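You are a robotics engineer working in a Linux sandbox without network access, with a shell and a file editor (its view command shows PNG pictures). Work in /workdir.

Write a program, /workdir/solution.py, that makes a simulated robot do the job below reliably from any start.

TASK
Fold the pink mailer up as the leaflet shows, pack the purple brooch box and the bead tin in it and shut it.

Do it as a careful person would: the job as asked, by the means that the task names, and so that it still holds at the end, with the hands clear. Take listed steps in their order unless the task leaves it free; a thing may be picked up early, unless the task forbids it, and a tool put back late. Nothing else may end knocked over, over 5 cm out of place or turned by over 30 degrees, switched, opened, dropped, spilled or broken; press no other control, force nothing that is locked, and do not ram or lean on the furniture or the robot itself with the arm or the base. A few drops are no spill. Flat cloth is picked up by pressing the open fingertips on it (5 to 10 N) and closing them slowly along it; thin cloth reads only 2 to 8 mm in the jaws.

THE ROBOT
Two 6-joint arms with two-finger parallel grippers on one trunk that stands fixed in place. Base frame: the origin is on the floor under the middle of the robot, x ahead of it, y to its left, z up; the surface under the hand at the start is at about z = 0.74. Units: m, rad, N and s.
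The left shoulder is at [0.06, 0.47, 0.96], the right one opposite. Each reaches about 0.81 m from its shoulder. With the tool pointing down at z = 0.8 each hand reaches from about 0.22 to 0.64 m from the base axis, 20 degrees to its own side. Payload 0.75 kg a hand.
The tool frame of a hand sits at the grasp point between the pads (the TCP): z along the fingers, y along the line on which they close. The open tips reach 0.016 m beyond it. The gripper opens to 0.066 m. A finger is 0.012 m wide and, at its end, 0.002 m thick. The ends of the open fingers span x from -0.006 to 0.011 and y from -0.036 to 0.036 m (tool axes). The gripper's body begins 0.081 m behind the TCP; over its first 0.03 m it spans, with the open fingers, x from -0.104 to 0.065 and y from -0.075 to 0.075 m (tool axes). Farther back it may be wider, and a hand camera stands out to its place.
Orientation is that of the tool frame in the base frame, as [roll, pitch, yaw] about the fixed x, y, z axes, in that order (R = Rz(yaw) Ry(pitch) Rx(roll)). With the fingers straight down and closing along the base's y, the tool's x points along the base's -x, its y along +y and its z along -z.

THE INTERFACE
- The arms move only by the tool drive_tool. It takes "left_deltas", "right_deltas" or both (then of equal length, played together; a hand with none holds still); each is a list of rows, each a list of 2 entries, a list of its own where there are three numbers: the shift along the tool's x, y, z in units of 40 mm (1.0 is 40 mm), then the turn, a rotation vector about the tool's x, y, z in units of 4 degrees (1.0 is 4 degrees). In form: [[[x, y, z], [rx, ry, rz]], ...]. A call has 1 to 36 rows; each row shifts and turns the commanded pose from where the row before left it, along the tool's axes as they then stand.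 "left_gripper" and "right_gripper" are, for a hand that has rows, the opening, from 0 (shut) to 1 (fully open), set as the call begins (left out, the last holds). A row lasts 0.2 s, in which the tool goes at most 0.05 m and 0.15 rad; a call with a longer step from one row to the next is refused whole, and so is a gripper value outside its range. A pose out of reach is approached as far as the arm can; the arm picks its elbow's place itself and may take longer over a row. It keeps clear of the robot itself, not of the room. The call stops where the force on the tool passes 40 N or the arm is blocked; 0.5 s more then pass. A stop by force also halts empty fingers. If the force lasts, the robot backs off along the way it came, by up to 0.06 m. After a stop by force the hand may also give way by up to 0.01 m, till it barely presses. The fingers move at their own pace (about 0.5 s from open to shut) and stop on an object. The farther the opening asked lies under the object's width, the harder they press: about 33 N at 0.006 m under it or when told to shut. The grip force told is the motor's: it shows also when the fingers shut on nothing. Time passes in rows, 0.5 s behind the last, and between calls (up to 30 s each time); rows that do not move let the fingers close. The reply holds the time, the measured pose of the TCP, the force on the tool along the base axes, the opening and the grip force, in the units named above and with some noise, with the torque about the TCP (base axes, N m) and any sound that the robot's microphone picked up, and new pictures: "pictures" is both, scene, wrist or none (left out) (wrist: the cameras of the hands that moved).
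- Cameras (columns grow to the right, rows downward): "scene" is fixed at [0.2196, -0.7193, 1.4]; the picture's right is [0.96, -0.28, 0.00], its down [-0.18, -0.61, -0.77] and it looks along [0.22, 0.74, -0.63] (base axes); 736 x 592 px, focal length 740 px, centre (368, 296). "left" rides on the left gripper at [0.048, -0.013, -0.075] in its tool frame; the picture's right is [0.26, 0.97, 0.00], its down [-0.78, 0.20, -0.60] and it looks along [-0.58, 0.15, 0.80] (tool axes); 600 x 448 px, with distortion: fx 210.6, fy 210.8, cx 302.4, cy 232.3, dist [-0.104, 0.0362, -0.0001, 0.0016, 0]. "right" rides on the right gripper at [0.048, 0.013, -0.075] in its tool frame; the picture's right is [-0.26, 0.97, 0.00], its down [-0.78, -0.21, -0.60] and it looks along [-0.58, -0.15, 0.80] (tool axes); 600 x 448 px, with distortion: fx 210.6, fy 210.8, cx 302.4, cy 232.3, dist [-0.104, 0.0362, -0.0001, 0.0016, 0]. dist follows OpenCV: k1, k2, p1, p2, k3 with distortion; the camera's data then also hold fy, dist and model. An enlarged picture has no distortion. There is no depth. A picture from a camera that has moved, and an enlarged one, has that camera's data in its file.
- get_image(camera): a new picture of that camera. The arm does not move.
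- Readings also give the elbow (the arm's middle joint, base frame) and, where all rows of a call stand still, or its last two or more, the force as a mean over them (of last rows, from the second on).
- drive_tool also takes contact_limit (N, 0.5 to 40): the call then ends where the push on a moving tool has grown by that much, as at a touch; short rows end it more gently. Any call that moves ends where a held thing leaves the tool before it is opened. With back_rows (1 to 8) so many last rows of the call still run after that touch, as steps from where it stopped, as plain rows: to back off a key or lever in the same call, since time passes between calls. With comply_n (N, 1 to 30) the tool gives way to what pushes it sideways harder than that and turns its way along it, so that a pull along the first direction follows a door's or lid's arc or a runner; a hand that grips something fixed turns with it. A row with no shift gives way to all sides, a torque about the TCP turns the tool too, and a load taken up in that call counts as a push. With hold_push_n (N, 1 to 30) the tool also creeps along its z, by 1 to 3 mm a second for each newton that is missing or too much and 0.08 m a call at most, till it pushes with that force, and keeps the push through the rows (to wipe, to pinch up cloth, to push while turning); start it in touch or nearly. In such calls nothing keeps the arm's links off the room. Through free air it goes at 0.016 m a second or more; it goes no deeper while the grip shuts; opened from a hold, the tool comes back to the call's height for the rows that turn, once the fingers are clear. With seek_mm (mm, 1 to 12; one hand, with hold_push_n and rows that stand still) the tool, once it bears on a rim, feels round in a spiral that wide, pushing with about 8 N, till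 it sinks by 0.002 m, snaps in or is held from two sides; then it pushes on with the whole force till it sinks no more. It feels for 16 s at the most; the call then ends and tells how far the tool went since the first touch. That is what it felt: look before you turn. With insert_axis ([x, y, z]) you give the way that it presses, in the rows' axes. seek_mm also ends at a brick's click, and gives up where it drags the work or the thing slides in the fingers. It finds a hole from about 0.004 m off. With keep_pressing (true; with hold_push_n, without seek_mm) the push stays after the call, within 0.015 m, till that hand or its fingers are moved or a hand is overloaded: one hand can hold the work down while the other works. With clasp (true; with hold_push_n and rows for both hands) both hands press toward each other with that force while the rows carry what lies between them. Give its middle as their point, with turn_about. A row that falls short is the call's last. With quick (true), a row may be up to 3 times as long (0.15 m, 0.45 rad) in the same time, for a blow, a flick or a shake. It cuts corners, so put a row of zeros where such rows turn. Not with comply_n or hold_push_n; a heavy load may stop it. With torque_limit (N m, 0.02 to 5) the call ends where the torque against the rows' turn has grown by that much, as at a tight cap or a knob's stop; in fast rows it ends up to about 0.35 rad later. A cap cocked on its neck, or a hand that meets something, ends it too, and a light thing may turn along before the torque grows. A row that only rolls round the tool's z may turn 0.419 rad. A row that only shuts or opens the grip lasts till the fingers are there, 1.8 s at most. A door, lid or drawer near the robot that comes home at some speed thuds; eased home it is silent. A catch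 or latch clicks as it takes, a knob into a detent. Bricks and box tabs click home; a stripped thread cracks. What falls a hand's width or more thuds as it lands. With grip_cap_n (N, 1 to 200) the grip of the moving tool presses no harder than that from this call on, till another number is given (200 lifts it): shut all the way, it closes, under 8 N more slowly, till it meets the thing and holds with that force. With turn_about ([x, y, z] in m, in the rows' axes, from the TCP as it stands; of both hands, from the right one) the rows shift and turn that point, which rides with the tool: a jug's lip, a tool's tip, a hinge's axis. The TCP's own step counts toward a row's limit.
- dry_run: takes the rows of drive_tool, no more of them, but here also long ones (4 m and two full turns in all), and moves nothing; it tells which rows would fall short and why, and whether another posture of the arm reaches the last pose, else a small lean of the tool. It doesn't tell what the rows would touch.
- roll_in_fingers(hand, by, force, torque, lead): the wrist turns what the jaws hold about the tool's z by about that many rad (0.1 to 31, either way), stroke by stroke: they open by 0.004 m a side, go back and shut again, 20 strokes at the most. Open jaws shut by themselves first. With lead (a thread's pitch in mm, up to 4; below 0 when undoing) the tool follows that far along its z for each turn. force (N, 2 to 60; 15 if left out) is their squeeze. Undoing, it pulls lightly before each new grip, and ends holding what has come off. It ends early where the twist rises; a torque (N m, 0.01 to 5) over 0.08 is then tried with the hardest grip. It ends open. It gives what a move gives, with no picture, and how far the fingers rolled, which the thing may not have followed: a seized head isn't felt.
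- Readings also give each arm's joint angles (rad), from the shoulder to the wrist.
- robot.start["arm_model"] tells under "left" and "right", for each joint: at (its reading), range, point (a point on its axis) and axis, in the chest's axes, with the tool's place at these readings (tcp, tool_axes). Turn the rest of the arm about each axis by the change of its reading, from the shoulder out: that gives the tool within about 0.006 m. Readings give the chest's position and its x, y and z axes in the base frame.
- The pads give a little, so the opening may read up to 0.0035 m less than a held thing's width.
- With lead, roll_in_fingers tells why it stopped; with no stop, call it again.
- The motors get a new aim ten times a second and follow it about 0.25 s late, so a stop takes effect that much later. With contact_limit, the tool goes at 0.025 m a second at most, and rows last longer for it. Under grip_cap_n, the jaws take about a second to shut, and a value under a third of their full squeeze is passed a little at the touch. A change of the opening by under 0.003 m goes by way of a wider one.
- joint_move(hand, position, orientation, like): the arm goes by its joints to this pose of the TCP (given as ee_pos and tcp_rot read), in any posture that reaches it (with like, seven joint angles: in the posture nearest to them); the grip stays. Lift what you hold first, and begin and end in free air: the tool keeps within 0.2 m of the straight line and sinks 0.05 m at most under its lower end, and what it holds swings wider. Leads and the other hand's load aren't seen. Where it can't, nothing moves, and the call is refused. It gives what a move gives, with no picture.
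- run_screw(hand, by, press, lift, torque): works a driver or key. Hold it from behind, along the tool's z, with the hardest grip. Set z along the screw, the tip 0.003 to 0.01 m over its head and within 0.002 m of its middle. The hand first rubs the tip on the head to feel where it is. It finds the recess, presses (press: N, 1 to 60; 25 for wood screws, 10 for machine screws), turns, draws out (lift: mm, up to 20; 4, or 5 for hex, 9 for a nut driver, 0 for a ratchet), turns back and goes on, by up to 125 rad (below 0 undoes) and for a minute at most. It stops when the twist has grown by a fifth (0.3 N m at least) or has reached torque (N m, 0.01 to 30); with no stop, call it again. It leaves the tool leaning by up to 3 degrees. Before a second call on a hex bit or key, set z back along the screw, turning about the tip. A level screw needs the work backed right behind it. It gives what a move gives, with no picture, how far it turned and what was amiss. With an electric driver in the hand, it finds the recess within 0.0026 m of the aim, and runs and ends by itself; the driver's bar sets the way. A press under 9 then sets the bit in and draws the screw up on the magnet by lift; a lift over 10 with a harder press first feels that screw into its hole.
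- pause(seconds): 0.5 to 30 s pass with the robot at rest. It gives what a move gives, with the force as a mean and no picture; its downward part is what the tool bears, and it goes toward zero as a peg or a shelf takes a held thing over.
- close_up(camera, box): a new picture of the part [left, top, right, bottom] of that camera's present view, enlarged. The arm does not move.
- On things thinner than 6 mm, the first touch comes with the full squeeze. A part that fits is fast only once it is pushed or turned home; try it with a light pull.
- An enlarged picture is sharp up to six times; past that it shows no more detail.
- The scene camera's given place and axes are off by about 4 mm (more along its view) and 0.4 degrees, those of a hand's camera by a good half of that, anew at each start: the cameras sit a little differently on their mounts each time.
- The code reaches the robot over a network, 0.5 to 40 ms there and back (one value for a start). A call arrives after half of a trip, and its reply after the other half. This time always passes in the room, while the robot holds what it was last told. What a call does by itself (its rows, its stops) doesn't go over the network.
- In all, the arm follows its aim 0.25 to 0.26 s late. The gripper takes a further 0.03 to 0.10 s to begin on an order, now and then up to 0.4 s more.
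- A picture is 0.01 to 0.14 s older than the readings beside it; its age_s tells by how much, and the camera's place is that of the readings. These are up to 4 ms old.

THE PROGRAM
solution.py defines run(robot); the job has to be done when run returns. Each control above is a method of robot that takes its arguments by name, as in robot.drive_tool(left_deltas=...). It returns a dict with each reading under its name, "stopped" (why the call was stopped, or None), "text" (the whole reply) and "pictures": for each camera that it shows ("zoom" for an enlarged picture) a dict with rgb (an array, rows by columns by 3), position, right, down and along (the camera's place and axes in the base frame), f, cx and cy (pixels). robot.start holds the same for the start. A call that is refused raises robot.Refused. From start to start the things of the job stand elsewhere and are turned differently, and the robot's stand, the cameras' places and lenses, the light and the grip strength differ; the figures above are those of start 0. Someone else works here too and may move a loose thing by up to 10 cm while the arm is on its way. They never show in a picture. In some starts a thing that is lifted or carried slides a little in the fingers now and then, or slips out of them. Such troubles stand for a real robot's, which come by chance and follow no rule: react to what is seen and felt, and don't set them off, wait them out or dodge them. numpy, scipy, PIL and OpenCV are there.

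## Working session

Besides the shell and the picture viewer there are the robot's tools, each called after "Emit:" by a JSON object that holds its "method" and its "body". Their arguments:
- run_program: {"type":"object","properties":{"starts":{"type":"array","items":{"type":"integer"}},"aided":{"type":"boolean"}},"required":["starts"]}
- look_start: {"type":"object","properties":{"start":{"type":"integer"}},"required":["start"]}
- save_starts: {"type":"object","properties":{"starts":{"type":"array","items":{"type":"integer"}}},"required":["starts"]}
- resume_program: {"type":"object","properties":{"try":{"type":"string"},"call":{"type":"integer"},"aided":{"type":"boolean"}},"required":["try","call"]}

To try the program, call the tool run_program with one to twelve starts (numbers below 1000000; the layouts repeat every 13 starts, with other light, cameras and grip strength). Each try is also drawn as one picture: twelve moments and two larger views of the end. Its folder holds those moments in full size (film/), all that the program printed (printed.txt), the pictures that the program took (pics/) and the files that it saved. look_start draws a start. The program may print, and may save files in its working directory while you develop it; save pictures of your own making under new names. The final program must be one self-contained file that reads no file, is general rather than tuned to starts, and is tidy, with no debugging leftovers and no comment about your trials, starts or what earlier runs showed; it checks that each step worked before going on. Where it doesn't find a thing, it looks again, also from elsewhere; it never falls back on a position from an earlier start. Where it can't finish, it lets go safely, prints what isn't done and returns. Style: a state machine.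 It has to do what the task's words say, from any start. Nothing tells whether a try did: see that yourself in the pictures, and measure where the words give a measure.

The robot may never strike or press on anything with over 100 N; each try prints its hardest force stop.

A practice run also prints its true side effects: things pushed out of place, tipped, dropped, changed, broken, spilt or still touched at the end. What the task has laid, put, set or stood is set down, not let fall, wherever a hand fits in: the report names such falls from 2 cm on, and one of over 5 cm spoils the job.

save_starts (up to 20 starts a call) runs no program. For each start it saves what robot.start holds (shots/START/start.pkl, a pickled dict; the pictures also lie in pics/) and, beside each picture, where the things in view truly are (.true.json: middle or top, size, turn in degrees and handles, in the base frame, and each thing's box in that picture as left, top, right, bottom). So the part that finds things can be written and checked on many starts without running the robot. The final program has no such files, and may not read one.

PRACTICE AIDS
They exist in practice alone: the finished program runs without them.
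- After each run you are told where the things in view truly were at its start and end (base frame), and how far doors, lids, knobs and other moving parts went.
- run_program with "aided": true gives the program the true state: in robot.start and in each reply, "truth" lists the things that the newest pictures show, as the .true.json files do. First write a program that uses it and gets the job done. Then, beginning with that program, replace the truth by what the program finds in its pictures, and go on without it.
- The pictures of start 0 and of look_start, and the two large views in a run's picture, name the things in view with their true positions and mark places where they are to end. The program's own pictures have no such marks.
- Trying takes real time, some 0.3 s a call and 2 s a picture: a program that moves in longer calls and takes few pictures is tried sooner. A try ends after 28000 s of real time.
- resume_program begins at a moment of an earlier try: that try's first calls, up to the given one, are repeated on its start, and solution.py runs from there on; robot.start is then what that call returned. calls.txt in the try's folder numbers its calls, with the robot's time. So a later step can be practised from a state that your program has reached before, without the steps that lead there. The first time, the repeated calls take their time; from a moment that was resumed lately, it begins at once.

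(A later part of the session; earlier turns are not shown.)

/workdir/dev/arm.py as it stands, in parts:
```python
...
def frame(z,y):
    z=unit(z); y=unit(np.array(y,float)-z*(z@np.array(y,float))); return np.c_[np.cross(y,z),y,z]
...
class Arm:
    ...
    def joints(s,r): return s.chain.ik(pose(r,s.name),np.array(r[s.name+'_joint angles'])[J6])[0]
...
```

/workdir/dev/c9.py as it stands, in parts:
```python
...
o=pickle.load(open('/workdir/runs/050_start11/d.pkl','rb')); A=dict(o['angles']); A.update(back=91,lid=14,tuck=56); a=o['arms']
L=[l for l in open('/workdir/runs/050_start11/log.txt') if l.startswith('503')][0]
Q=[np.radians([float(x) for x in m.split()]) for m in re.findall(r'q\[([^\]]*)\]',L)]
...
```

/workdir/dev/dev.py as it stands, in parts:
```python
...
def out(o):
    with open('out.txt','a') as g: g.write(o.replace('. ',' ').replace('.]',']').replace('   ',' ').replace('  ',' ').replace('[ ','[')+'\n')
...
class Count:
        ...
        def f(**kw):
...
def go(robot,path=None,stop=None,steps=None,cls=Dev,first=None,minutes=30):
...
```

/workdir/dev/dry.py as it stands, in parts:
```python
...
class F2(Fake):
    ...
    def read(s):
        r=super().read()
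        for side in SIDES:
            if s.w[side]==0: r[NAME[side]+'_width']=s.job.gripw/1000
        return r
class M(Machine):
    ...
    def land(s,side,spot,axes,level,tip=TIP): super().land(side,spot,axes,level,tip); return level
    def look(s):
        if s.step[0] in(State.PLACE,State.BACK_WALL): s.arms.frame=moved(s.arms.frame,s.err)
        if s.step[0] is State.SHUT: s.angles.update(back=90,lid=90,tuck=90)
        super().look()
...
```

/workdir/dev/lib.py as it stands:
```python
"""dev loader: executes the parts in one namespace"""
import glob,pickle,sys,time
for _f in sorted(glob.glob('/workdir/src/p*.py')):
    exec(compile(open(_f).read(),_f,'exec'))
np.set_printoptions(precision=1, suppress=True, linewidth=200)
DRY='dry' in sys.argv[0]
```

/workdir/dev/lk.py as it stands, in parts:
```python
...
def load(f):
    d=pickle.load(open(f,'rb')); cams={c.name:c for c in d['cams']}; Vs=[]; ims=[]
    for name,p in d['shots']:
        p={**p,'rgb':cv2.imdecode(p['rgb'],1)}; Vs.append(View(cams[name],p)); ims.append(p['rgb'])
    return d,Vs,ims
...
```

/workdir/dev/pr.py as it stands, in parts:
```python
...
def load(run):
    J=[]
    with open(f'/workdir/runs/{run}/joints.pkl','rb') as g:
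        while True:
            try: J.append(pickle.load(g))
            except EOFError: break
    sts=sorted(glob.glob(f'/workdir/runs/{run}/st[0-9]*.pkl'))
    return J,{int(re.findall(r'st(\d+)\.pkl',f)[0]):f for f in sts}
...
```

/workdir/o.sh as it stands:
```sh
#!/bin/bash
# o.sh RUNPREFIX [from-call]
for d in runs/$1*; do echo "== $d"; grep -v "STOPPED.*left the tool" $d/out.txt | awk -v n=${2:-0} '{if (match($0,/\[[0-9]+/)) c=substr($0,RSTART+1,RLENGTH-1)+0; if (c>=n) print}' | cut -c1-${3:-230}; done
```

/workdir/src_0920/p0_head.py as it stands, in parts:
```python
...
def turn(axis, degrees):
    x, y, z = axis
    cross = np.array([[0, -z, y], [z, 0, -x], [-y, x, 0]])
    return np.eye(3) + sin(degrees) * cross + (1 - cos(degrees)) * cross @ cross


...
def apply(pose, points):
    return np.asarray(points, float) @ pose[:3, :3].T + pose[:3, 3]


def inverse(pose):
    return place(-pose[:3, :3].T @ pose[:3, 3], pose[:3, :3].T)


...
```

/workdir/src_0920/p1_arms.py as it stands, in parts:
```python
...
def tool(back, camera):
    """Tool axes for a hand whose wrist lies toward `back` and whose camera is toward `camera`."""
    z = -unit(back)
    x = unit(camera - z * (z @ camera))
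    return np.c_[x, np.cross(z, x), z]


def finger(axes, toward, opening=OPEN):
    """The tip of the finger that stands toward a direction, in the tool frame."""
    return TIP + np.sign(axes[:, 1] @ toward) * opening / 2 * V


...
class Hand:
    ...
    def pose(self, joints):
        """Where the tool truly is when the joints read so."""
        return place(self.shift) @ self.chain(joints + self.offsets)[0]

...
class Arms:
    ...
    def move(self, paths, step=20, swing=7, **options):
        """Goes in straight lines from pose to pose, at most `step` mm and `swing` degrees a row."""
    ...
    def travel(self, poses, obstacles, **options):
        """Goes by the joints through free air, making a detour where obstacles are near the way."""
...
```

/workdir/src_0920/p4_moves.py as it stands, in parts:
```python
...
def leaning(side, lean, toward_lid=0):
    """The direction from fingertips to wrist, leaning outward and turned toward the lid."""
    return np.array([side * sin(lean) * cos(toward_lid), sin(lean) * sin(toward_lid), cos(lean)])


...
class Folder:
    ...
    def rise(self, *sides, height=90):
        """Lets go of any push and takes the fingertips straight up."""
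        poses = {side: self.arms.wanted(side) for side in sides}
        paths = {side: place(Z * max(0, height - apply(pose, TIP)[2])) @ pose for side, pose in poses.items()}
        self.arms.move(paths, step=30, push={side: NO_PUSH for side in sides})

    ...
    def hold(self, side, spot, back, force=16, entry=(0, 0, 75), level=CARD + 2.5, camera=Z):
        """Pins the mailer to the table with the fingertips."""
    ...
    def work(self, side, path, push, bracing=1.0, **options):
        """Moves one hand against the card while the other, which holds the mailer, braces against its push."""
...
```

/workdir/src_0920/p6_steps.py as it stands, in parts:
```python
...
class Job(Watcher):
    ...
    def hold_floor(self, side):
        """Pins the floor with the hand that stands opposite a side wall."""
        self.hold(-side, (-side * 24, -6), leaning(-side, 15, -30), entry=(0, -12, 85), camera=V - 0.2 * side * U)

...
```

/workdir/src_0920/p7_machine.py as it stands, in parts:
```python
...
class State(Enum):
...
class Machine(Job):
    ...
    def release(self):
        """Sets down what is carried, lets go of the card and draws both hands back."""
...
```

```bash
cd /workdir; ./o.sh 076_start11 0 170 | grep -A60 -E "TUCK" | tail -42; for s in 0 3 4 6 10 11; do echo $s: $(grep -E "^\[[0-9]+ [0-9]+s\] [A-Z]" runs/076_start$s/out.txt | sed -E 's/^\[[0-9]+ ([0-9]+)s\] /\1:/; s/ @.*//' | tr '\n' ' ') $(tail -1 runs/076_start$s/out.txt); done; grep -h "force .* felt" runs/076_*/out.txt | cut -c1-110
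```

```text
[521 852s] TUCK @36:37
 [542 888s] look [377 4 -91] q95 err[-0.9 0.9 0.6] tf=50
 [542 888s] packed brooch box [-45 -55 3] -0.50
[542 888s] PACK brooch box @37:44
 [544 893s] hover brooch box 0.79 [399 398 90] err[3.1 -0.1 0.8]
 [552 911s] set dM[-2 1 1] liw=104 lwt=75 riw=103 rwt=76 |l [-30 -8 8] e[-1.4 1.6 0.7] w62
 [561 921s] look [377 5 -92] q95 err[-1.5 0.8 0.7]
 [561 921s] packed brooch box [-32 -1 3] 0.58
 [561 921s] packed bead tin [-48 -61 3] -0.41
[561 921s] PACK bead tin @38:38
 [563 926s] hover bead tin 0.88 [401 -394 90] err[-3.2 -0.1 -0.2]
 [571 944s] set dM[-2 1 1] liw=104 lwt=75 riw=103 rlw=92 rwt=76 |r [32 -9 6] e[-1 1 -1.9] w55
 [580 954s] look [377 5 -92] q96 err[-1.1 0.7 0.7]
 [580 954s] packed brooch box [-36 1 3] 0.54
 [580 954s] packed bead tin [28 -7 3] 0.61
[580 954s] SHUT @39:27
 [587 972s] 82 dM[-1 1 1] bw=88 l=14 liw=104 lwt=75 rlw=92 rwt=76 tf=58 |l [-94 -25 63] e[0.2 -3.3 -0.4] w0 |r [18 34 168] e[-1.7 -1.2 -3.2] w66
 [589 974s] 70 dM[-1 1 1] bw=91 l=23 liw=104 lwt=75 rlw=92 rwt=76 tf=67 |l [-94 -25 63] e[0.2 -3.1 -0.5] w0 |r [16 9 158] e[-4.4 -3.4 -1.8] w61
 [591 975s] 58 dM[-0 1 1] bw=91 l=36 liw=104 lwt=75 riw=104 rlw=92 rwt=76 tf=72 |l [-95 -25 63] e[-0.3 -3.1 -0.3] w0 |r [16 -12 142] e[-3.8 -5.7 -1.7] w57
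 [593 977s] 47 dM[-0 1 1] bw=91 l=48 liw=104 lwt=75 riw=104 rlw=92 rwt=76 tf=80 |l [-95 -25 63] e[-0.2 -3.1 -0.4] w0 |r [16 -25 124] e[-4.3 -6.8 -2 ] w54
 [595 979s] 38 dM[-0 1 1] bw=91 l=58 liw=104 lwt=75 rlw=92 rwt=76 tf=90 |l [-95 -25 63] e[-0.3 -3 -0.4] w0 |r [15 -33 106] e[-4.7 -8.6 -4.9] w49
 [597 980s] 32 dM[-0 1 1] bw=91 l=64 liw=104 lwt=75 rlw=92 rwt=76 tf=92 |l [-95 -25 63] e[-0.3 -2.9 -0.4] w0 |r [15 -38 96] e[-5 -11 -3.8] w46
 [599 981s] 26 dM[-0 2 1] bw=91 l=64 liw=104 lwt=75 rlw=92 rwt=76 tf=92 |l [-95 -25 63] e[-0.1 -2.6 -0.6] w0 |r [13 -41 93] e[-6.9 -10.3 2.6] w46
 [601 983s] 20 dM[-0 2 1] bw=91 fw=88 l=64 liw=104 lwt=75 rlw=92 rwt=76 tf=96 |l [-95 -24 63] e[-0.2 -2.2 -0.7] w0 |r [13 -39 91] e[-7.1 -4.6 11 ] w48
 [603 985s] turned dM[-0 2 1] bw=89 fw=91 l=80 liw=104 lwt=75 rlw=92 rwt=75 tf=55 |l [-94 -24 63] e[0.2 -2.3 -0.6] w0 |r [18 -42 83] e[-1.6 -1.8 -4.1] w48
 [605 987s] down dM[-0 3 1] bw=91 fw=91 l=88 liw=104 lwt=75 rlw=92 rwt=75 tf=36 |l [-94 -24 63] e[0.1 -2 -0.7] w0 |r [19 -43 71] e[-1.2 -0.4 3.8] w46
 [608 997s] free dM[-1 3 1] bw=91 fw=91 l=55 liw=104 lwt=75 rlw=92 rwt=75 tf=43 |l [-95 -24 63] e[-0 -1.7 -0.6] w0 |r [18 -42 127] e[-1.7 0.6 -2.8] w48
 [618 1007s] look [380 5 -91] q96 err[-0.5 0.5 0.4] fw=91 bw=91 l=55 tf=43 llw=98(90!) rlw=94
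 [618 1007s] packed brooch box [-40 -19 3] -0.44
[618 1007s] PACK brooch box @41:31
!! Trying to pack the brooch box and the bead tin: the brooch box is not to be seen.
 [649 1048s] look [380 5 -91] q98 err[-0.5 0.4 0.5] llw=108(90!) rlw=98(92!)
 [649 1048s] packed brooch box [-40 -19 3] -0.44
[649 1048s] PACK brooch box @42:27
!! Trying to pack the brooch box and the bead tin: the brooch box is not to be seen.
 [680 1089s] look [380 5 -91] q98 err[-0.4 0.5 0.5] llw=119(90!) rlw=101(92!)
 [680 1089s] packed brooch box [-22 6 3] -0.42
[680 1089s] PACK brooch box @43:22
halted
0: 0:SURVEY 62:CLEAR brooch box 89:CLEAR bead tin 114:PLACE 306 148:BACK_WALL 206:PLACE 306 237:BACK_WALL 329:FRONT_WALL 388:FRONT_WALL 448:EARS -1 508:PLACE 418 541:EARS -1 583:EARS 1 643:FLAP -1 692:FLAP -1 741:SIDE_WALL -1 802:FLAP 1 850:FLAP 1 899:FLAP 1 947:FLAP 1 halted
3: 0:SURVEY 62:CLEAR brooch box 89:CLEAR bead tin 116:PLACE 306 147:BACK_WALL 240:FRONT_WALL 299:FRONT_WALL 359:EARS -1 418:PLACE 418 451:EARS -1 493:EARS 1 552:FLAP -1 602:SIDE_WALL -1 675:PLACE 418 707:SIDE_WALL -1 770:FLAP 1 819:SIDE_WALL 1 874:PLACE 380 894:WINGS 922:WING -1 964:WING 1 1006:TUCK 1045:PACK brooch box 1078:PACK bead tin 1111:SHUT 1166:DONE [703 1166s] DONE
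4: 0:SURVEY 62:CLEAR brooch box 89:CLEAR brooch box 120:CLEAR bead tin 149:PLACE 306 182:BACK_WALL 273:FRONT_WALL 332:EARS -1 392:PLACE 418 425:EARS -1 467:EARS 1 526:FLAP -1 576:SIDE_WALL -1 649:PLACE 418 680:SIDE_WALL -1 746:FLAP 1 795:FLAP 1 843:FLAP 1 891:FLAP 1 halted
6: 0:SURVEY 64:CLEAR bead tin 94:PLACE 306 128:BACK_WALL 221:FRONT_WALL 280:FRONT_WALL 339:EARS -1 401:EARS 1 462:FLAP -1 512:SIDE_WALL -1 574:FLAP 1 623:SIDE_WALL 1 678:PLACE 380 699:WINGS 728:WING -1 771:WING 1 814:TUCK 852:PACK brooch box 892:PACK bead tin 925:SHUT 979:DONE [580 979s] DONE
10: 0:SURVEY 63:CLEAR bead tin 94:PLACE 306 130:BACK_WALL 223:FRONT_WALL 282:FRONT_WALL 342:PLACE 423 372:FRONT_WALL 433:EARS -1 493:EARS 1 554:FLAP -1 604:SIDE_WALL -1 654:PLACE 418 686:SIDE_WALL -1 762:PLACE 418 796:SIDE_WALL -1 855:FLAP 1 904:SIDE_WALL 1 959:PLACE 380 980:WINGS 1009:WING -1 1052:WING 1 1094:TUCK 1132:PACK brooch box 1166:PACK bead tin 1199:SHUT 1253:DONE [759 1253s] DONE
11: 0:SURVEY 62:CLEAR brooch box 90:CLEAR bead tin 119:BACK_WALL 211:FRONT_WALL 269:EARS -1 329:EARS 1 389:FLAP -1 439:SIDE_WALL -1 499:PLACE 418 518:FLAP 1 567:SIDE_WALL 1 639:PLACE 418 658:SIDE_WALL 1 719:PLACE 380 738:WINGS 768:WING -1 809:WING 1 852:TUCK 888:PACK brooch box 921:PACK bead tin 954:SHUT 1007:PACK brooch box 1048:PACK brooch box 1089:PACK brooch box halted
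 [462 788s] force 22.0 felt 28 rounds 3 dM[4 11 9] bw=84 liw=100 low=90 lwt=80 |l [-83 -5 64] e[4 -0.4 -1.2] w
 [446 748s] force 24.8 felt 35 rounds 11 dM[1 14 4] lfe=92 liw=103 low=91 lwt=70 |l [-85 -7 65] e[2.3 -1.5 0.3
 [506 841s] force 10.0 felt 25 rounds 0 dM[3 9 2] lfe=90 liw=99 low=90 lwt=82 |l [-87 -6 65] e[0.2 -1 -0.3] w0
 [577 946s] force 10.0 felt 19 rounds 0 dM[-1 10 -5] liw=98 rfe=90 riw=100 row=90 rwt=80 |l [85 -1 10] e[-3.2 
 [283 485s] force 22.0 felt 31 rounds 3 dM[-4 9 2] liw=101 low=90 lwt=80 |l [-87 -5 64] e[0.1 0.2 -1.1] w0 |r 
 [378 625s] force 23.8 felt 37 rounds 11 dM[-5 13 -5] liw=103 rfe=91 riw=108 row=90 rwt=69 |l [83 0 2] e[-5.9 
 [436 706s] force 19.4 felt 37 rounds 3 dM[-6 10 -4] liw=104 riw=101 row=90 rwt=79 |l [85 -3 1] e[-3.5 2.4 -12
 [387 661s] force 23.4 felt 36 rounds 11 dM[-8 13 4] lfe=92 liw=100 low=91 lwt=72 |l [-85 -10 62] e[2.2 -4.7 -
 [450 756s] force 21.3 felt 34 rounds 3 dM[1 9 8] lfe=90 liw=100 low=90 lwt=80 |l [-86 -8 63] e[1.1 -3.1 -0.4]
 [521 860s] force 10.0 felt 14 rounds 0 dM[-1 5 -1] riw=100 row=90 rwt=80 |l [87 -6 9] e[-1.5 -1.2 -4.5] w0 |r
 [363 635s] force 27.0 felt 35 rounds 11 dM[-4 12 2] bw=83 liw=107 low=90 lwt=69 |l [-80 -8 64] e[7 -2.9 -2.4]
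 [428 732s] force 27.0 felt 32 rounds 5 dM[5 12 7] bw=84 liw=100 low=90 lwt=80 |l [-82 -7 64] e[5.4 -1.6 -2 ] 
 [326 560s] force 22.0 felt 28 rounds 3 dM[2 6 -0] lfe=90 liw=101 low=90 lwt=80 |l [-86 -3 65] e[1.1 1.8 -1 ] 
 [397 665s] force 10.0 felt 13 rounds 0 dM[-2 9 -4] riw=100 row=90 rwt=80 |l [84 -1 8] e[-4.4 3.9 -4.9] w0 |r 
```

```bash
cd /workdir; cat > o.sh <<'EOF'
#!/bin/bash
# o.sh RUN [from-call] [width] [to-call]
for d in $(ls -d runs/$1 2>/dev/null || ls -d runs/$1*); do echo "== $d"; grep -v "STOPPED.*left the tool" $d/out.txt | awk -v n=${2:-0} -v m=${4:-9999} '{if (match($0,/\[[0-9]+/)) c=substr($0,RSTART+1,RLENGTH-1)+0; if (c>=n && c<=m) print}' | cut -c1-${3:-200}; done
EOF
cat > seq.sh <<'EOF'
#!/bin/bash
for d in runs/$1*; do echo ${d#runs/}: $(grep -E "^\[[0-9]+ [0-9]+s\] [A-Z]" $d/out.txt | sed -E 's/^\[([0-9]+) ([0-9]+)s\] /\1:/; s/ @.*//; s/_WALL//; s/ brooch box/b/; s/ bead tin/t/; s/PLACE [0-9]+/P/; s/ -1/L/; s/ 1$/R/' | tr '\n' ' ') $(tail -1 $d/out.txt | cut -c1-80); done
EOF
chmod +x seq.sh; cat > dev/pries.py <<'EOF'
from dev import *
import re
def entries(d):
    L=[]
    with open(d+'/joints.pkl','rb') as g:
        while True:
            try: L.append(pickle.load(g))
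            except EOFError: return L
for d in sorted(sum((glob.glob(f'/workdir/runs/{r}*') for r in sys.argv[1:]),[])):
    sts=sorted(int(f[-7:-4]) for f in glob.glob(d+'/st???.pkl')); E=entries(d); log={int(l.split()[0]):l for l in open(d+'/log.txt')}
    for a,b in zip(sts,sts[1:]):
        J,step=pickle.load(open(f'{d}/st{a:03d}.pkl','rb')); J2,_=pickle.load(open(f'{d}/st{b:03d}.pkl','rb'))
        es=[e for e in E if a<e['n']<=b and 'pry' in e['names']]
        if not es: continue
        side=es[0]['side']; es=[e for e in es if e['side']==side]; arms=J['arms']; h=arms.hands[side]
        way,L,key={'BACK_WALL':(-U,WING_TIP,'back'),'FRONT_WALL':(-V,121.8,'front'),'FLAP':(side*U,INNER_TIP,('outer',side))}[step[0].name]
        o=''
        for e in es[2:5]:
            P=inverse(arms.frame)@h.pose(e['read']); W=inverse(arms.frame)@h.pose(e['want']); t=finger(P[:3,:3],way); p=apply(P,t); w=apply(W,t); q=apply(P,finger(P[:3,:3],-way))
            F=re.findall(r'F\[([^\]]*)\]',log[e['n']])[side>0]
            o+=f' | r{p@way-L:5.1f} z{p[2]:5.1f} lat{(p-w)@np.cross(Z,way):4.1f}'+(f' F[{F}] tilt{np.degrees(np.arcsin(-P[:3,2]@way)):.0f}' if e is es[3] else '')
        print(d[-8:].replace('start',''),a,step[0].name[:5],side,'OK  ' if J2['angles'][key]>25 else 'FAIL',o)
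EOF
cd dev; python pries.py 076 072
```

```text
_12 90 BACK_ -1 OK    | r  7.6 z -0.2 lat 0.4 | r -1.7 z -0.0 lat-0.7 F[-16 20 13] tilt13 | r -6.9 z 23.4 lat-0.5
_12 147 FRONT -1 OK    | r  7.5 z  2.5 lat-1.4 | r  0.5 z  2.5 lat 0.7 F[-17 16 14] tilt12 | r-34.3 z 40.6 lat-8.2
_12 240 FLAP -1 FAIL  | r  4.8 z -0.5 lat 2.9 | r -2.8 z -0.3 lat 1.1 F[-8 14 14] tilt13 | r-28.8 z 49.4 lat 8.7
_12 271 FLAP -1 FAIL  | r  9.0 z -0.1 lat-0.6 | r -1.5 z -0.5 lat-0.8 F[-4 13 12] tilt13 | r-26.6 z 52.0 lat 5.8
_12 302 FLAP -1 FAIL  | r  7.9 z -0.3 lat 1.4 | r -1.1 z -0.5 lat 0.0 F[-10 16 11] tilt13 | r-25.9 z 51.7 lat 6.7
2_2 107 BACK_ -1 OK    | r  7.5 z -0.9 lat 0.3 | r -0.2 z -1.1 lat-0.4 F[-18 22 13] tilt13 | r -5.2 z 20.3 lat-0.4
2_2 164 FRONT -1 OK    | r  6.1 z -0.8 lat-0.8 | r -1.8 z -0.3 lat 0.2 F[-14 12 13] tilt13 | r-15.7 z 34.3 lat-5.8
2_2 275 FLAP -1 FAIL  | r  7.2 z -0.7 lat 0.3 | r -1.1 z -0.9 lat 1.3 F[-14 18 14] tilt13 | r-27.2 z 51.7 lat 6.9
2_2 306 FLAP -1 FAIL  | r  7.5 z -0.5 lat 0.8 | r -1.0 z -1.0 lat-0.2 F[-9 15 13] tilt13 | r-26.3 z 50.1 lat 6.8
2_2 337 FLAP -1 FAIL  | r  7.0 z -0.6 lat 1.6 | r -1.0 z -1.1 lat 0.5 F[-13 16 13] tilt13 | r-25.9 z 51.2 lat 7.3
2_3 90 BACK_ -1 OK    | r 10.5 z -3.3 lat 1.2 | r  0.6 z -3.7 lat 2.3 F[-19 23 15] tilt13 | r-31.1 z 28.7 lat11.9
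2_3 147 FRONT -1 OK    | r  8.2 z -3.3 lat-4.7 | r  1.2 z -3.1 lat-2.4 F[-20 20 16] tilt13 | r -9.2 z 26.8 lat-5.9
2_3 277 FLAP -1 FAIL  | r 10.6 z -2.3 lat 2.7 | r -1.3 z -3.2 lat 3.3 F[-13 18 13] tilt13 | r-24.8 z 50.5 lat 4.5
2_3 307 FLAP -1 OK    | r  9.3 z -1.8 lat 0.7 | r -1.7 z -3.2 lat 4.0 F[-14 20 13] tilt13 | r-20.1 z 49.8 lat 3.5
2_3 491 FLAP 1 FAIL  | r  6.5 z -0.3 lat-1.7 | r  1.2 z  0.0 lat 0.2 F[-13 -18 16] tilt13 | r-25.9 z 50.7 lat-6.9
2_3 522 FLAP 1 FAIL  | r  6.7 z -0.3 lat-0.6 | r  2.9 z  0.1 lat 0.4 F[-14 -19 15] tilt12 | r-12.4 z 50.5 lat 0.6
2_3 553 FLAP 1 FAIL  | r  8.5 z -0.2 lat 1.1 | r  5.5 z -0.0 lat 1.6 F[ -9 -16 18] tilt13 | r-16.7 z 50.7 lat 0.2
2_5 90 BACK_ -1 OK    | r 11.4 z -0.3 lat 3.5 | r  0.8 z -0.4 lat 1.4 F[-7 11 4] tilt13 | r-33.6 z 27.5 lat17.7
2_5 147 FRONT -1 OK    | r  9.1 z -0.1 lat-5.0 | r  1.6 z  0.2 lat-3.6 F[-18 18 14] tilt12 | r-11.6 z 33.3 lat-8.4
2_5 240 FLAP -1 FAIL  | r  8.5 z -0.0 lat 1.5 | r  4.8 z -0.3 lat 0.6 F[-9 17 15] tilt13 | r-26.9 z 49.8 lat 8.4
2_5 270 FLAP -1 OK    | r  8.3 z  0.2 lat 3.6 | r  0.2 z -0.3 lat 1.6 F[-10 17 14] tilt13 | r-24.7 z 49.4 lat 7.7
2_5 338 FLAP 1 FAIL  | r  4.8 z -0.1 lat-1.7 | r -0.7 z -0.2 lat-0.9 F[-14 -20 16] tilt13 | r-24.5 z 52.1 lat-5.4
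2_5 369 FLAP 1 FAIL  | r  7.1 z -0.2 lat-2.2 | r -0.3 z -0.1 lat-0.2 F[-12 -17 14] tilt13 | r-14.0 z 50.8 lat-0.4
2_5 400 FLAP 1 FAIL  | r  5.8 z -0.2 lat-0.4 | r  0.3 z -0.2 lat 0.3 F[-12 -16 13] tilt13 | r-13.8 z 50.6 lat 0.5
2_7 74 BACK_ -1 FAIL  | r 10.1 z -1.0 lat 1.4 | r -1.0 z -1.2 lat 0.8 F[-16 20 13] tilt13 | r-37.4 z 30.7 lat17.4
2_7 109 BACK_ -1 OK    | r  9.3 z -1.0 lat 1.4 | r -3.8 z -1.1 lat 3.0 F[-18 22 13] tilt13 | r-27.1 z 30.9 lat 9.0
2_7 166 FRONT -1 OK    | r  7.6 z  0.3 lat-1.0 | r  1.2 z  0.1 lat-0.5 F[-17 15 12] tilt13 | r-72.2 z 40.5 lat-25.4
2_7 259 FLAP -1 OK    | r  5.3 z -0.9 lat 3.9 | r -2.6 z -1.0 lat 4.8 F[-14 17 14] tilt13 | r-15.5 z 49.3 lat 3.9
2_9 74 BACK_ -1 OK    | r  5.7 z -0.7 lat 0.2 | r -1.8 z -0.8 lat-0.4 F[-18 22 13] tilt13 | r-29.2 z 30.2 lat 9.1
2_9 131 FRONT -1 OK    | r  6.9 z -0.1 lat-0.8 | r  1.4 z -0.0 lat 0.8 F[-19 18 13] tilt12 | r-65.3 z 42.6 lat-22.9
2_9 224 FLAP -1 FAIL  | r  7.7 z -0.2 lat 1.9 | r -2.4 z -0.6 lat 1.5 F[-9 14 11] tilt13 | r-17.4 z 51.4 lat 1.8
2_9 254 FLAP -1 OK    | r  5.8 z -0.5 lat 2.8 | r -7.3 z -0.4 lat 2.7 F[-9 14 10] tilt13 | r-27.0 z 50.0 lat 8.2
6_0 90 BACK_ -1 FAIL  | r  8.3 z -0.7 lat-0.0 | r -1.8 z -1.0 lat-1.3 F[-15 21 13] tilt13 | r-43.8 z 27.1 lat21.5
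6_0 143 BACK_ -1 OK    | r  7.2 z -0.9 lat 0.2 | r-10.0 z -0.9 lat 1.2 F[-9 15 9] tilt13 | r-31.8 z 26.0 lat12.1
6_0 200 FRONT -1 FAIL  | r  7.6 z -1.3 lat-1.4 | r -1.4 z -1.1 lat-0.5 F[-15 15 13] tilt12 | r-60.7 z 39.6 lat-21.9
6_0 241 FRONT -1 OK    | r  6.1 z -1.4 lat-1.1 | r -3.2 z -0.9 lat 0.4 F[-14 13 14] tilt13 | r-30.5 z 40.7 lat-3.1
6_0 371 FLAP -1 FAIL  | r  6.3 z -0.6 lat 2.2 | r -0.2 z -0.7 lat 0.2 F[-11 18 14] tilt13 | r-46.2 z 44.1 lat11.2
6_0 401 FLAP -1 OK    | r  6.9 z -0.4 lat 1.8 | r -3.1 z -0.9 lat 1.2 F[-9 17 11] tilt13 | r-37.3 z 45.9 lat 4.2
6_0 475 FLAP 1 FAIL  | r  6.4 z -0.3 lat-0.5 | r -3.0 z -0.3 lat-0.4 F[-10 -15 10] tilt13 | r-43.3 z 46.1 lat-10.9
6_0 505 FLAP 1 FAIL  | r  6.5 z -0.2 lat-1.2 | r -3.5 z -0.6 lat-1.5 F[-12 -16 13] tilt13 | r-44.3 z 46.2 lat-9.7
6_0 535 FLAP 1 FAIL  | r  6.9 z -0.2 lat-1.6 | r -3.5 z -0.5 lat 0.2 F[-12 -16 11] tilt13 | r-42.4 z 45.3 lat-9.4
6_1 74 BACK_ -1 OK    | r  8.9 z  0.3 lat 2.0 | r -0.9 z -0.2 lat-1.0 F[-17 22 14] tilt13 | r-11.2 z 28.2 lat-0.6
6_1 131 FRONT -1 FAIL  | r  8.6 z  0.5 lat-1.8 | r  0.8 z  0.8 lat 0.6 F[-15 13 14] tilt13 | r-73.9 z 37.9 lat-24.2
6_1 172 FRONT -1 FAIL  | r  7.1 z  0.6 lat-1.7 | r  1.3 z  0.8 lat 0.7 F[-18 17 14] tilt13 | r-71.8 z 36.6 lat-25.5
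6_1 213 FRONT -1 FAIL  | r  4.6 z  0.6 lat-1.4 | r  0.8 z  0.8 lat 0.0 F[-19 18 16] tilt13 | r-66.3 z 38.8 lat-25.3
_10 74 BACK_ -1 OK    | r  6.8 z  0.4 lat 1.1 | r  0.1 z  0.4 lat-2.3 F[-18 22 15] tilt13 | r-40.3 z 32.7 lat17.7
_10 131 FRONT -1 FAIL  | r  7.0 z  1.6 lat 0.7 | r  0.9 z  1.8 lat 2.8 F[-18 16 15] tilt13 | r-64.8 z 41.6 lat-18.7
_10 172 FRONT -1 FAIL  | r  4.8 z  1.9 lat-1.3 | r  0.5 z  1.8 lat 0.5 F[-15 11 13] tilt13 | r-67.8 z 42.9 lat-25.9
_10 231 FRONT -1 OK    | r  7.3 z  1.6 lat-2.6 | r  0.2 z  2.1 lat-0.5 F[-16 14 14] tilt13 | r-25.3 z 43.7 lat-4.6
_10 324 FLAP -1 OK    | r  8.3 z  0.2 lat 0.3 | r -0.7 z  0.2 lat 0.3 F[-9 15 11] tilt13 | r-36.9 z 46.7 lat 6.9
_10 519 FLAP 1 OK    | r  9.0 z  0.7 lat-1.4 | r -1.7 z  0.4 lat-1.0 F[ -8 -15 10] tilt13 | r-25.6 z 50.4 lat-1.6
_11 72 BACK_ -1 OK    | r  7.2 z -0.3 lat 4.7 | r -2.1 z -0.8 lat 2.1 F[-16 22 12] tilt13 | r-37.5 z 29.9 lat17.8
_11 129 FRONT -1 OK    | r  7.5 z -1.1 lat-2.7 | r -0.0 z -0.9 lat-0.2 F[-13 8 15] tilt13 | r-35.0 z 36.5 lat-10.1
_11 222 FLAP -1 OK    | r  9.3 z -0.1 lat 1.4 | r  1.5 z -0.5 lat 0.5 F[-7 15 13] tilt13 | r-26.7 z 49.1 lat 2.4
_11 309 FLAP 1 OK    | r  4.3 z -0.2 lat-0.8 | r -0.5 z  0.1 lat 1.1 F[ -9 -17 17] tilt13 | r-20.1 z 45.6 lat 2.1
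6_3 90 BACK_ -1 OK    | r 10.6 z -3.2 lat 1.1 | r -0.1 z -3.4 lat 2.7 F[-21 23 16] tilt13 | r-18.8 z 24.5 lat 5.1
6_3 147 FRONT -1 FAIL  | r  8.6 z -3.3 lat-4.1 | r  1.0 z -3.2 lat-1.9 F[-19 21 16] tilt13 | r-21.5 z 29.1 lat-7.8
6_3 188 FRONT -1 OK    | r  7.2 z -3.1 lat-4.2 | r -0.6 z -2.9 lat-2.8 F[-17 17 12] tilt13 | r-27.5 z 36.8 lat-4.9
6_3 318 FLAP -1 OK    | r  9.3 z -2.5 lat 4.5 | r -0.9 z -3.1 lat 4.9 F[-14 18 13] tilt13 | r-26.2 z 46.6 lat 3.7
6_3 463 FLAP 1 OK    | r  9.1 z -0.4 lat 0.5 | r  2.0 z  0.1 lat 1.6 F[-10 -17 14] tilt13 | r-20.9 z 48.7 lat 1.8
6_4 107 BACK_ -1 OK    | r  7.6 z -0.4 lat 1.7 | r -0.5 z -0.4 lat 1.3 F[-16 22 14] tilt13 | r -8.8 z 28.7 lat-0.1
6_4 164 FRONT -1 OK    | r  9.9 z  2.0 lat 0.9 | r -1.3 z  2.1 lat 0.7 F[-16 14 12] tilt13 | r-18.5 z 37.0 lat-4.1
6_4 294 FLAP -1 OK    | r  4.4 z -0.5 lat 2.4 | r -1.8 z -0.6 lat 3.5 F[-12 20 15] tilt13 | r-30.7 z 50.2 lat 1.7
6_4 441 FLAP 1 FAIL  | r  6.7 z  0.1 lat-0.1 | r -3.7 z -0.2 lat-0.5 F[-12 -15 9] tilt12 | r-43.7 z 47.0 lat-8.1
6_4 471 FLAP 1 FAIL  | r  6.7 z  0.1 lat 1.6 | r -3.0 z -0.1 lat-0.4 F[ -6 -14 9] tilt13 | r-43.3 z 47.2 lat-9.3
6_4 501 FLAP 1 FAIL  | r  6.7 z  0.3 lat 1.1 | r -3.1 z -0.0 lat 0.2 F[ -7 -14 9] tilt12 | r-42.5 z 47.7 lat-6.5
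6_6 74 BACK_ -1 OK    | r  8.8 z  0.1 lat-0.5 | r -1.1 z  0.0 lat-1.5 F[-10 17 12] tilt13 | r -6.5 z 23.7 lat-0.1
6_6 131 FRONT -1 FAIL  | r  7.2 z  2.1 lat-4.2 | r -1.1 z  2.2 lat-1.3 F[-18 16 13] tilt13 | r-77.3 z 40.3 lat-23.0
6_6 172 FRONT -1 OK    | r  5.8 z  1.9 lat-1.9 | r -1.0 z  1.9 lat-0.5 F[-16 13 15] tilt13 | r-17.7 z 39.2 lat-3.6
6_6 265 FLAP -1 OK    | r  6.3 z -0.1 lat 0.7 | r -1.1 z  0.0 lat-0.6 F[-12 18 14] tilt13 | r-21.2 z 46.8 lat-0.6
6_6 339 FLAP 1 OK    | r  6.1 z  0.1 lat-0.8 | r  0.6 z  0.0 lat 0.2 F[-13 -18 15] tilt13 | r-25.3 z 50.7 lat-0.5
6_8 90 BACK_ -1 FAIL  | r  7.9 z -2.8 lat 4.3 | r  0.9 z -2.9 lat 3.5 F[-20 24 17] tilt13 | r-38.5 z 27.3 lat19.8
6_8 143 BACK_ -1 FAIL  | r  9.3 z -2.9 lat 4.1 | r  1.7 z -3.0 lat 3.0 F[-19 23 16] tilt12 | r-38.9 z 26.5 lat21.8
6_8 178 BACK_ -1 FAIL  | r  8.9 z -3.0 lat 3.4 | r  0.8 z -2.7 lat 2.7 F[-17 22 14] tilt13 | r-38.0 z 26.0 lat22.3
```

```bash
cd /workdir; cat > dev/e3.py <<'EOF'
from dev import *
import lib,random
VAR=dict(cur=(13,5.5,9,9,0,0),slow=(13,5.5,9,2,0,0),old=(6,2,10,11,0,0),low=(13,2,5,2,0,0),t25=(25,3,8,2,0,0),t6=(6,5.5,9,2,0,0),
  unl=(13,5.5,9,2,0,1),hi=(13,3,12,2,0,0),skew=(13,5.5,9,2,22,0),t36=(36,2,7,2,0,0),lowd=(13,5.5,6,2,0,1))
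lib.STATIONS[State.BACK_WALL]=(418,(20,25,7))
class E3(Dev):
    notes=False
    def trial(s,name,side,root,way,length,camera,lean,height):
        tilt,down,F,step,skew,unload=VAR[name]
        axes=turn(Z,skew*side)@tool(way*np.tan(np.radians(tilt))+leaning(side,lean),camera); tip=finger(axes,way)
        def pose(r,z): return at(root+(length+r)*way+z*Z,axes,tip)
        s.arms.move({side:pose(8,16)},grip={side:OPEN},push={side:NO_PUSH})
        level=s.land(side,(root+way*(length+7))[:2],axes,1.5,tip)-0.3
        s.work(side,pose(-1,level),-F*way-down*Z,bracing=0.5,step=2,stay=2)
        if unload: s.work(side,pose(-1,level),-F*way-0.5*Z,bracing=0.5,stay=3)
        p0=s.tip(side,tip)
        s.work(side,pose(-1,level+height),-0.9*F*way,bracing=0.7,step=step)
        p1=s.tip(side,tip)
        out(f'T {name} {"LRF"[2 if lean else side>0]} r0 {(p0-root)@way-length:.1f} z0 {p0[2]-level:.1f} dr {(p1-p0)@way:.1f} dz {p1[2]-p0[2]:.1f}')
        s.work(side,pose(12,level+height+2),NO_PUSH)
    def raise_back(s):
        rnd=random.Random(int(abs(s.arms.frame[1,3])*1000))
        for side,way,root,length,camera,lean,height in((RIGHT,U,np.array([0,-4,0]),INNER_TIP,-V,0,8),(LEFT,-U,np.array([0,-4,0]),INNER_TIP,-V,0,8),(LEFT,-V,np.array([36,0,0]),121.8,-U,11,5)):
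            if lean: s.hold(RIGHT,(86,14),leaning(RIGHT,42,0),21,entry=(45,-20,50))
            else: s.hold_floor(side)
            s.travel({side:at(root+(length+8)*way+45*Z,tool(way*0.2+leaning(side,lean),camera),finger(tool(way*0.2+leaning(side,lean),camera),way))},grip={side:OPEN})
            names=list(VAR); rnd.shuffle(names)
            for name in names:
                try: s.trial(name,side,root,way,length,camera,lean,height)
                except Trouble as t:
                    out(f'T {name} {"LRF"[2 if lean else side>0]} STOP'); s.release()
                    if lean: s.hold(RIGHT,(86,14),leaning(RIGHT,42,0),21,entry=(45,-20,50))
                    else: s.hold_floor(side)
                    s.travel({side:at(root+(length+8)*way+45*Z,tool(way*0.2+leaning(side,lean),camera),finger(tool(way*0.2+leaning(side,lean),camera),way))},grip={side:OPEN})
            s.rise(*SIDES); s.look()
        raise KeyboardInterrupt
EOF
cat > solution.py <<'EOF'
import sys
sys.path.insert(0,'/workdir/dev')
from e3 import *
def run(robot):
    go(robot,cls=E3,minutes=16)
EOF
cd dev; sed -i "s/        r=super().read()/        r=super().read(); r['left_contact_force']=r['right_contact_force']=[0,0,30]/" dry.py; python -c "import e3"
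```

```text
(no output)
```

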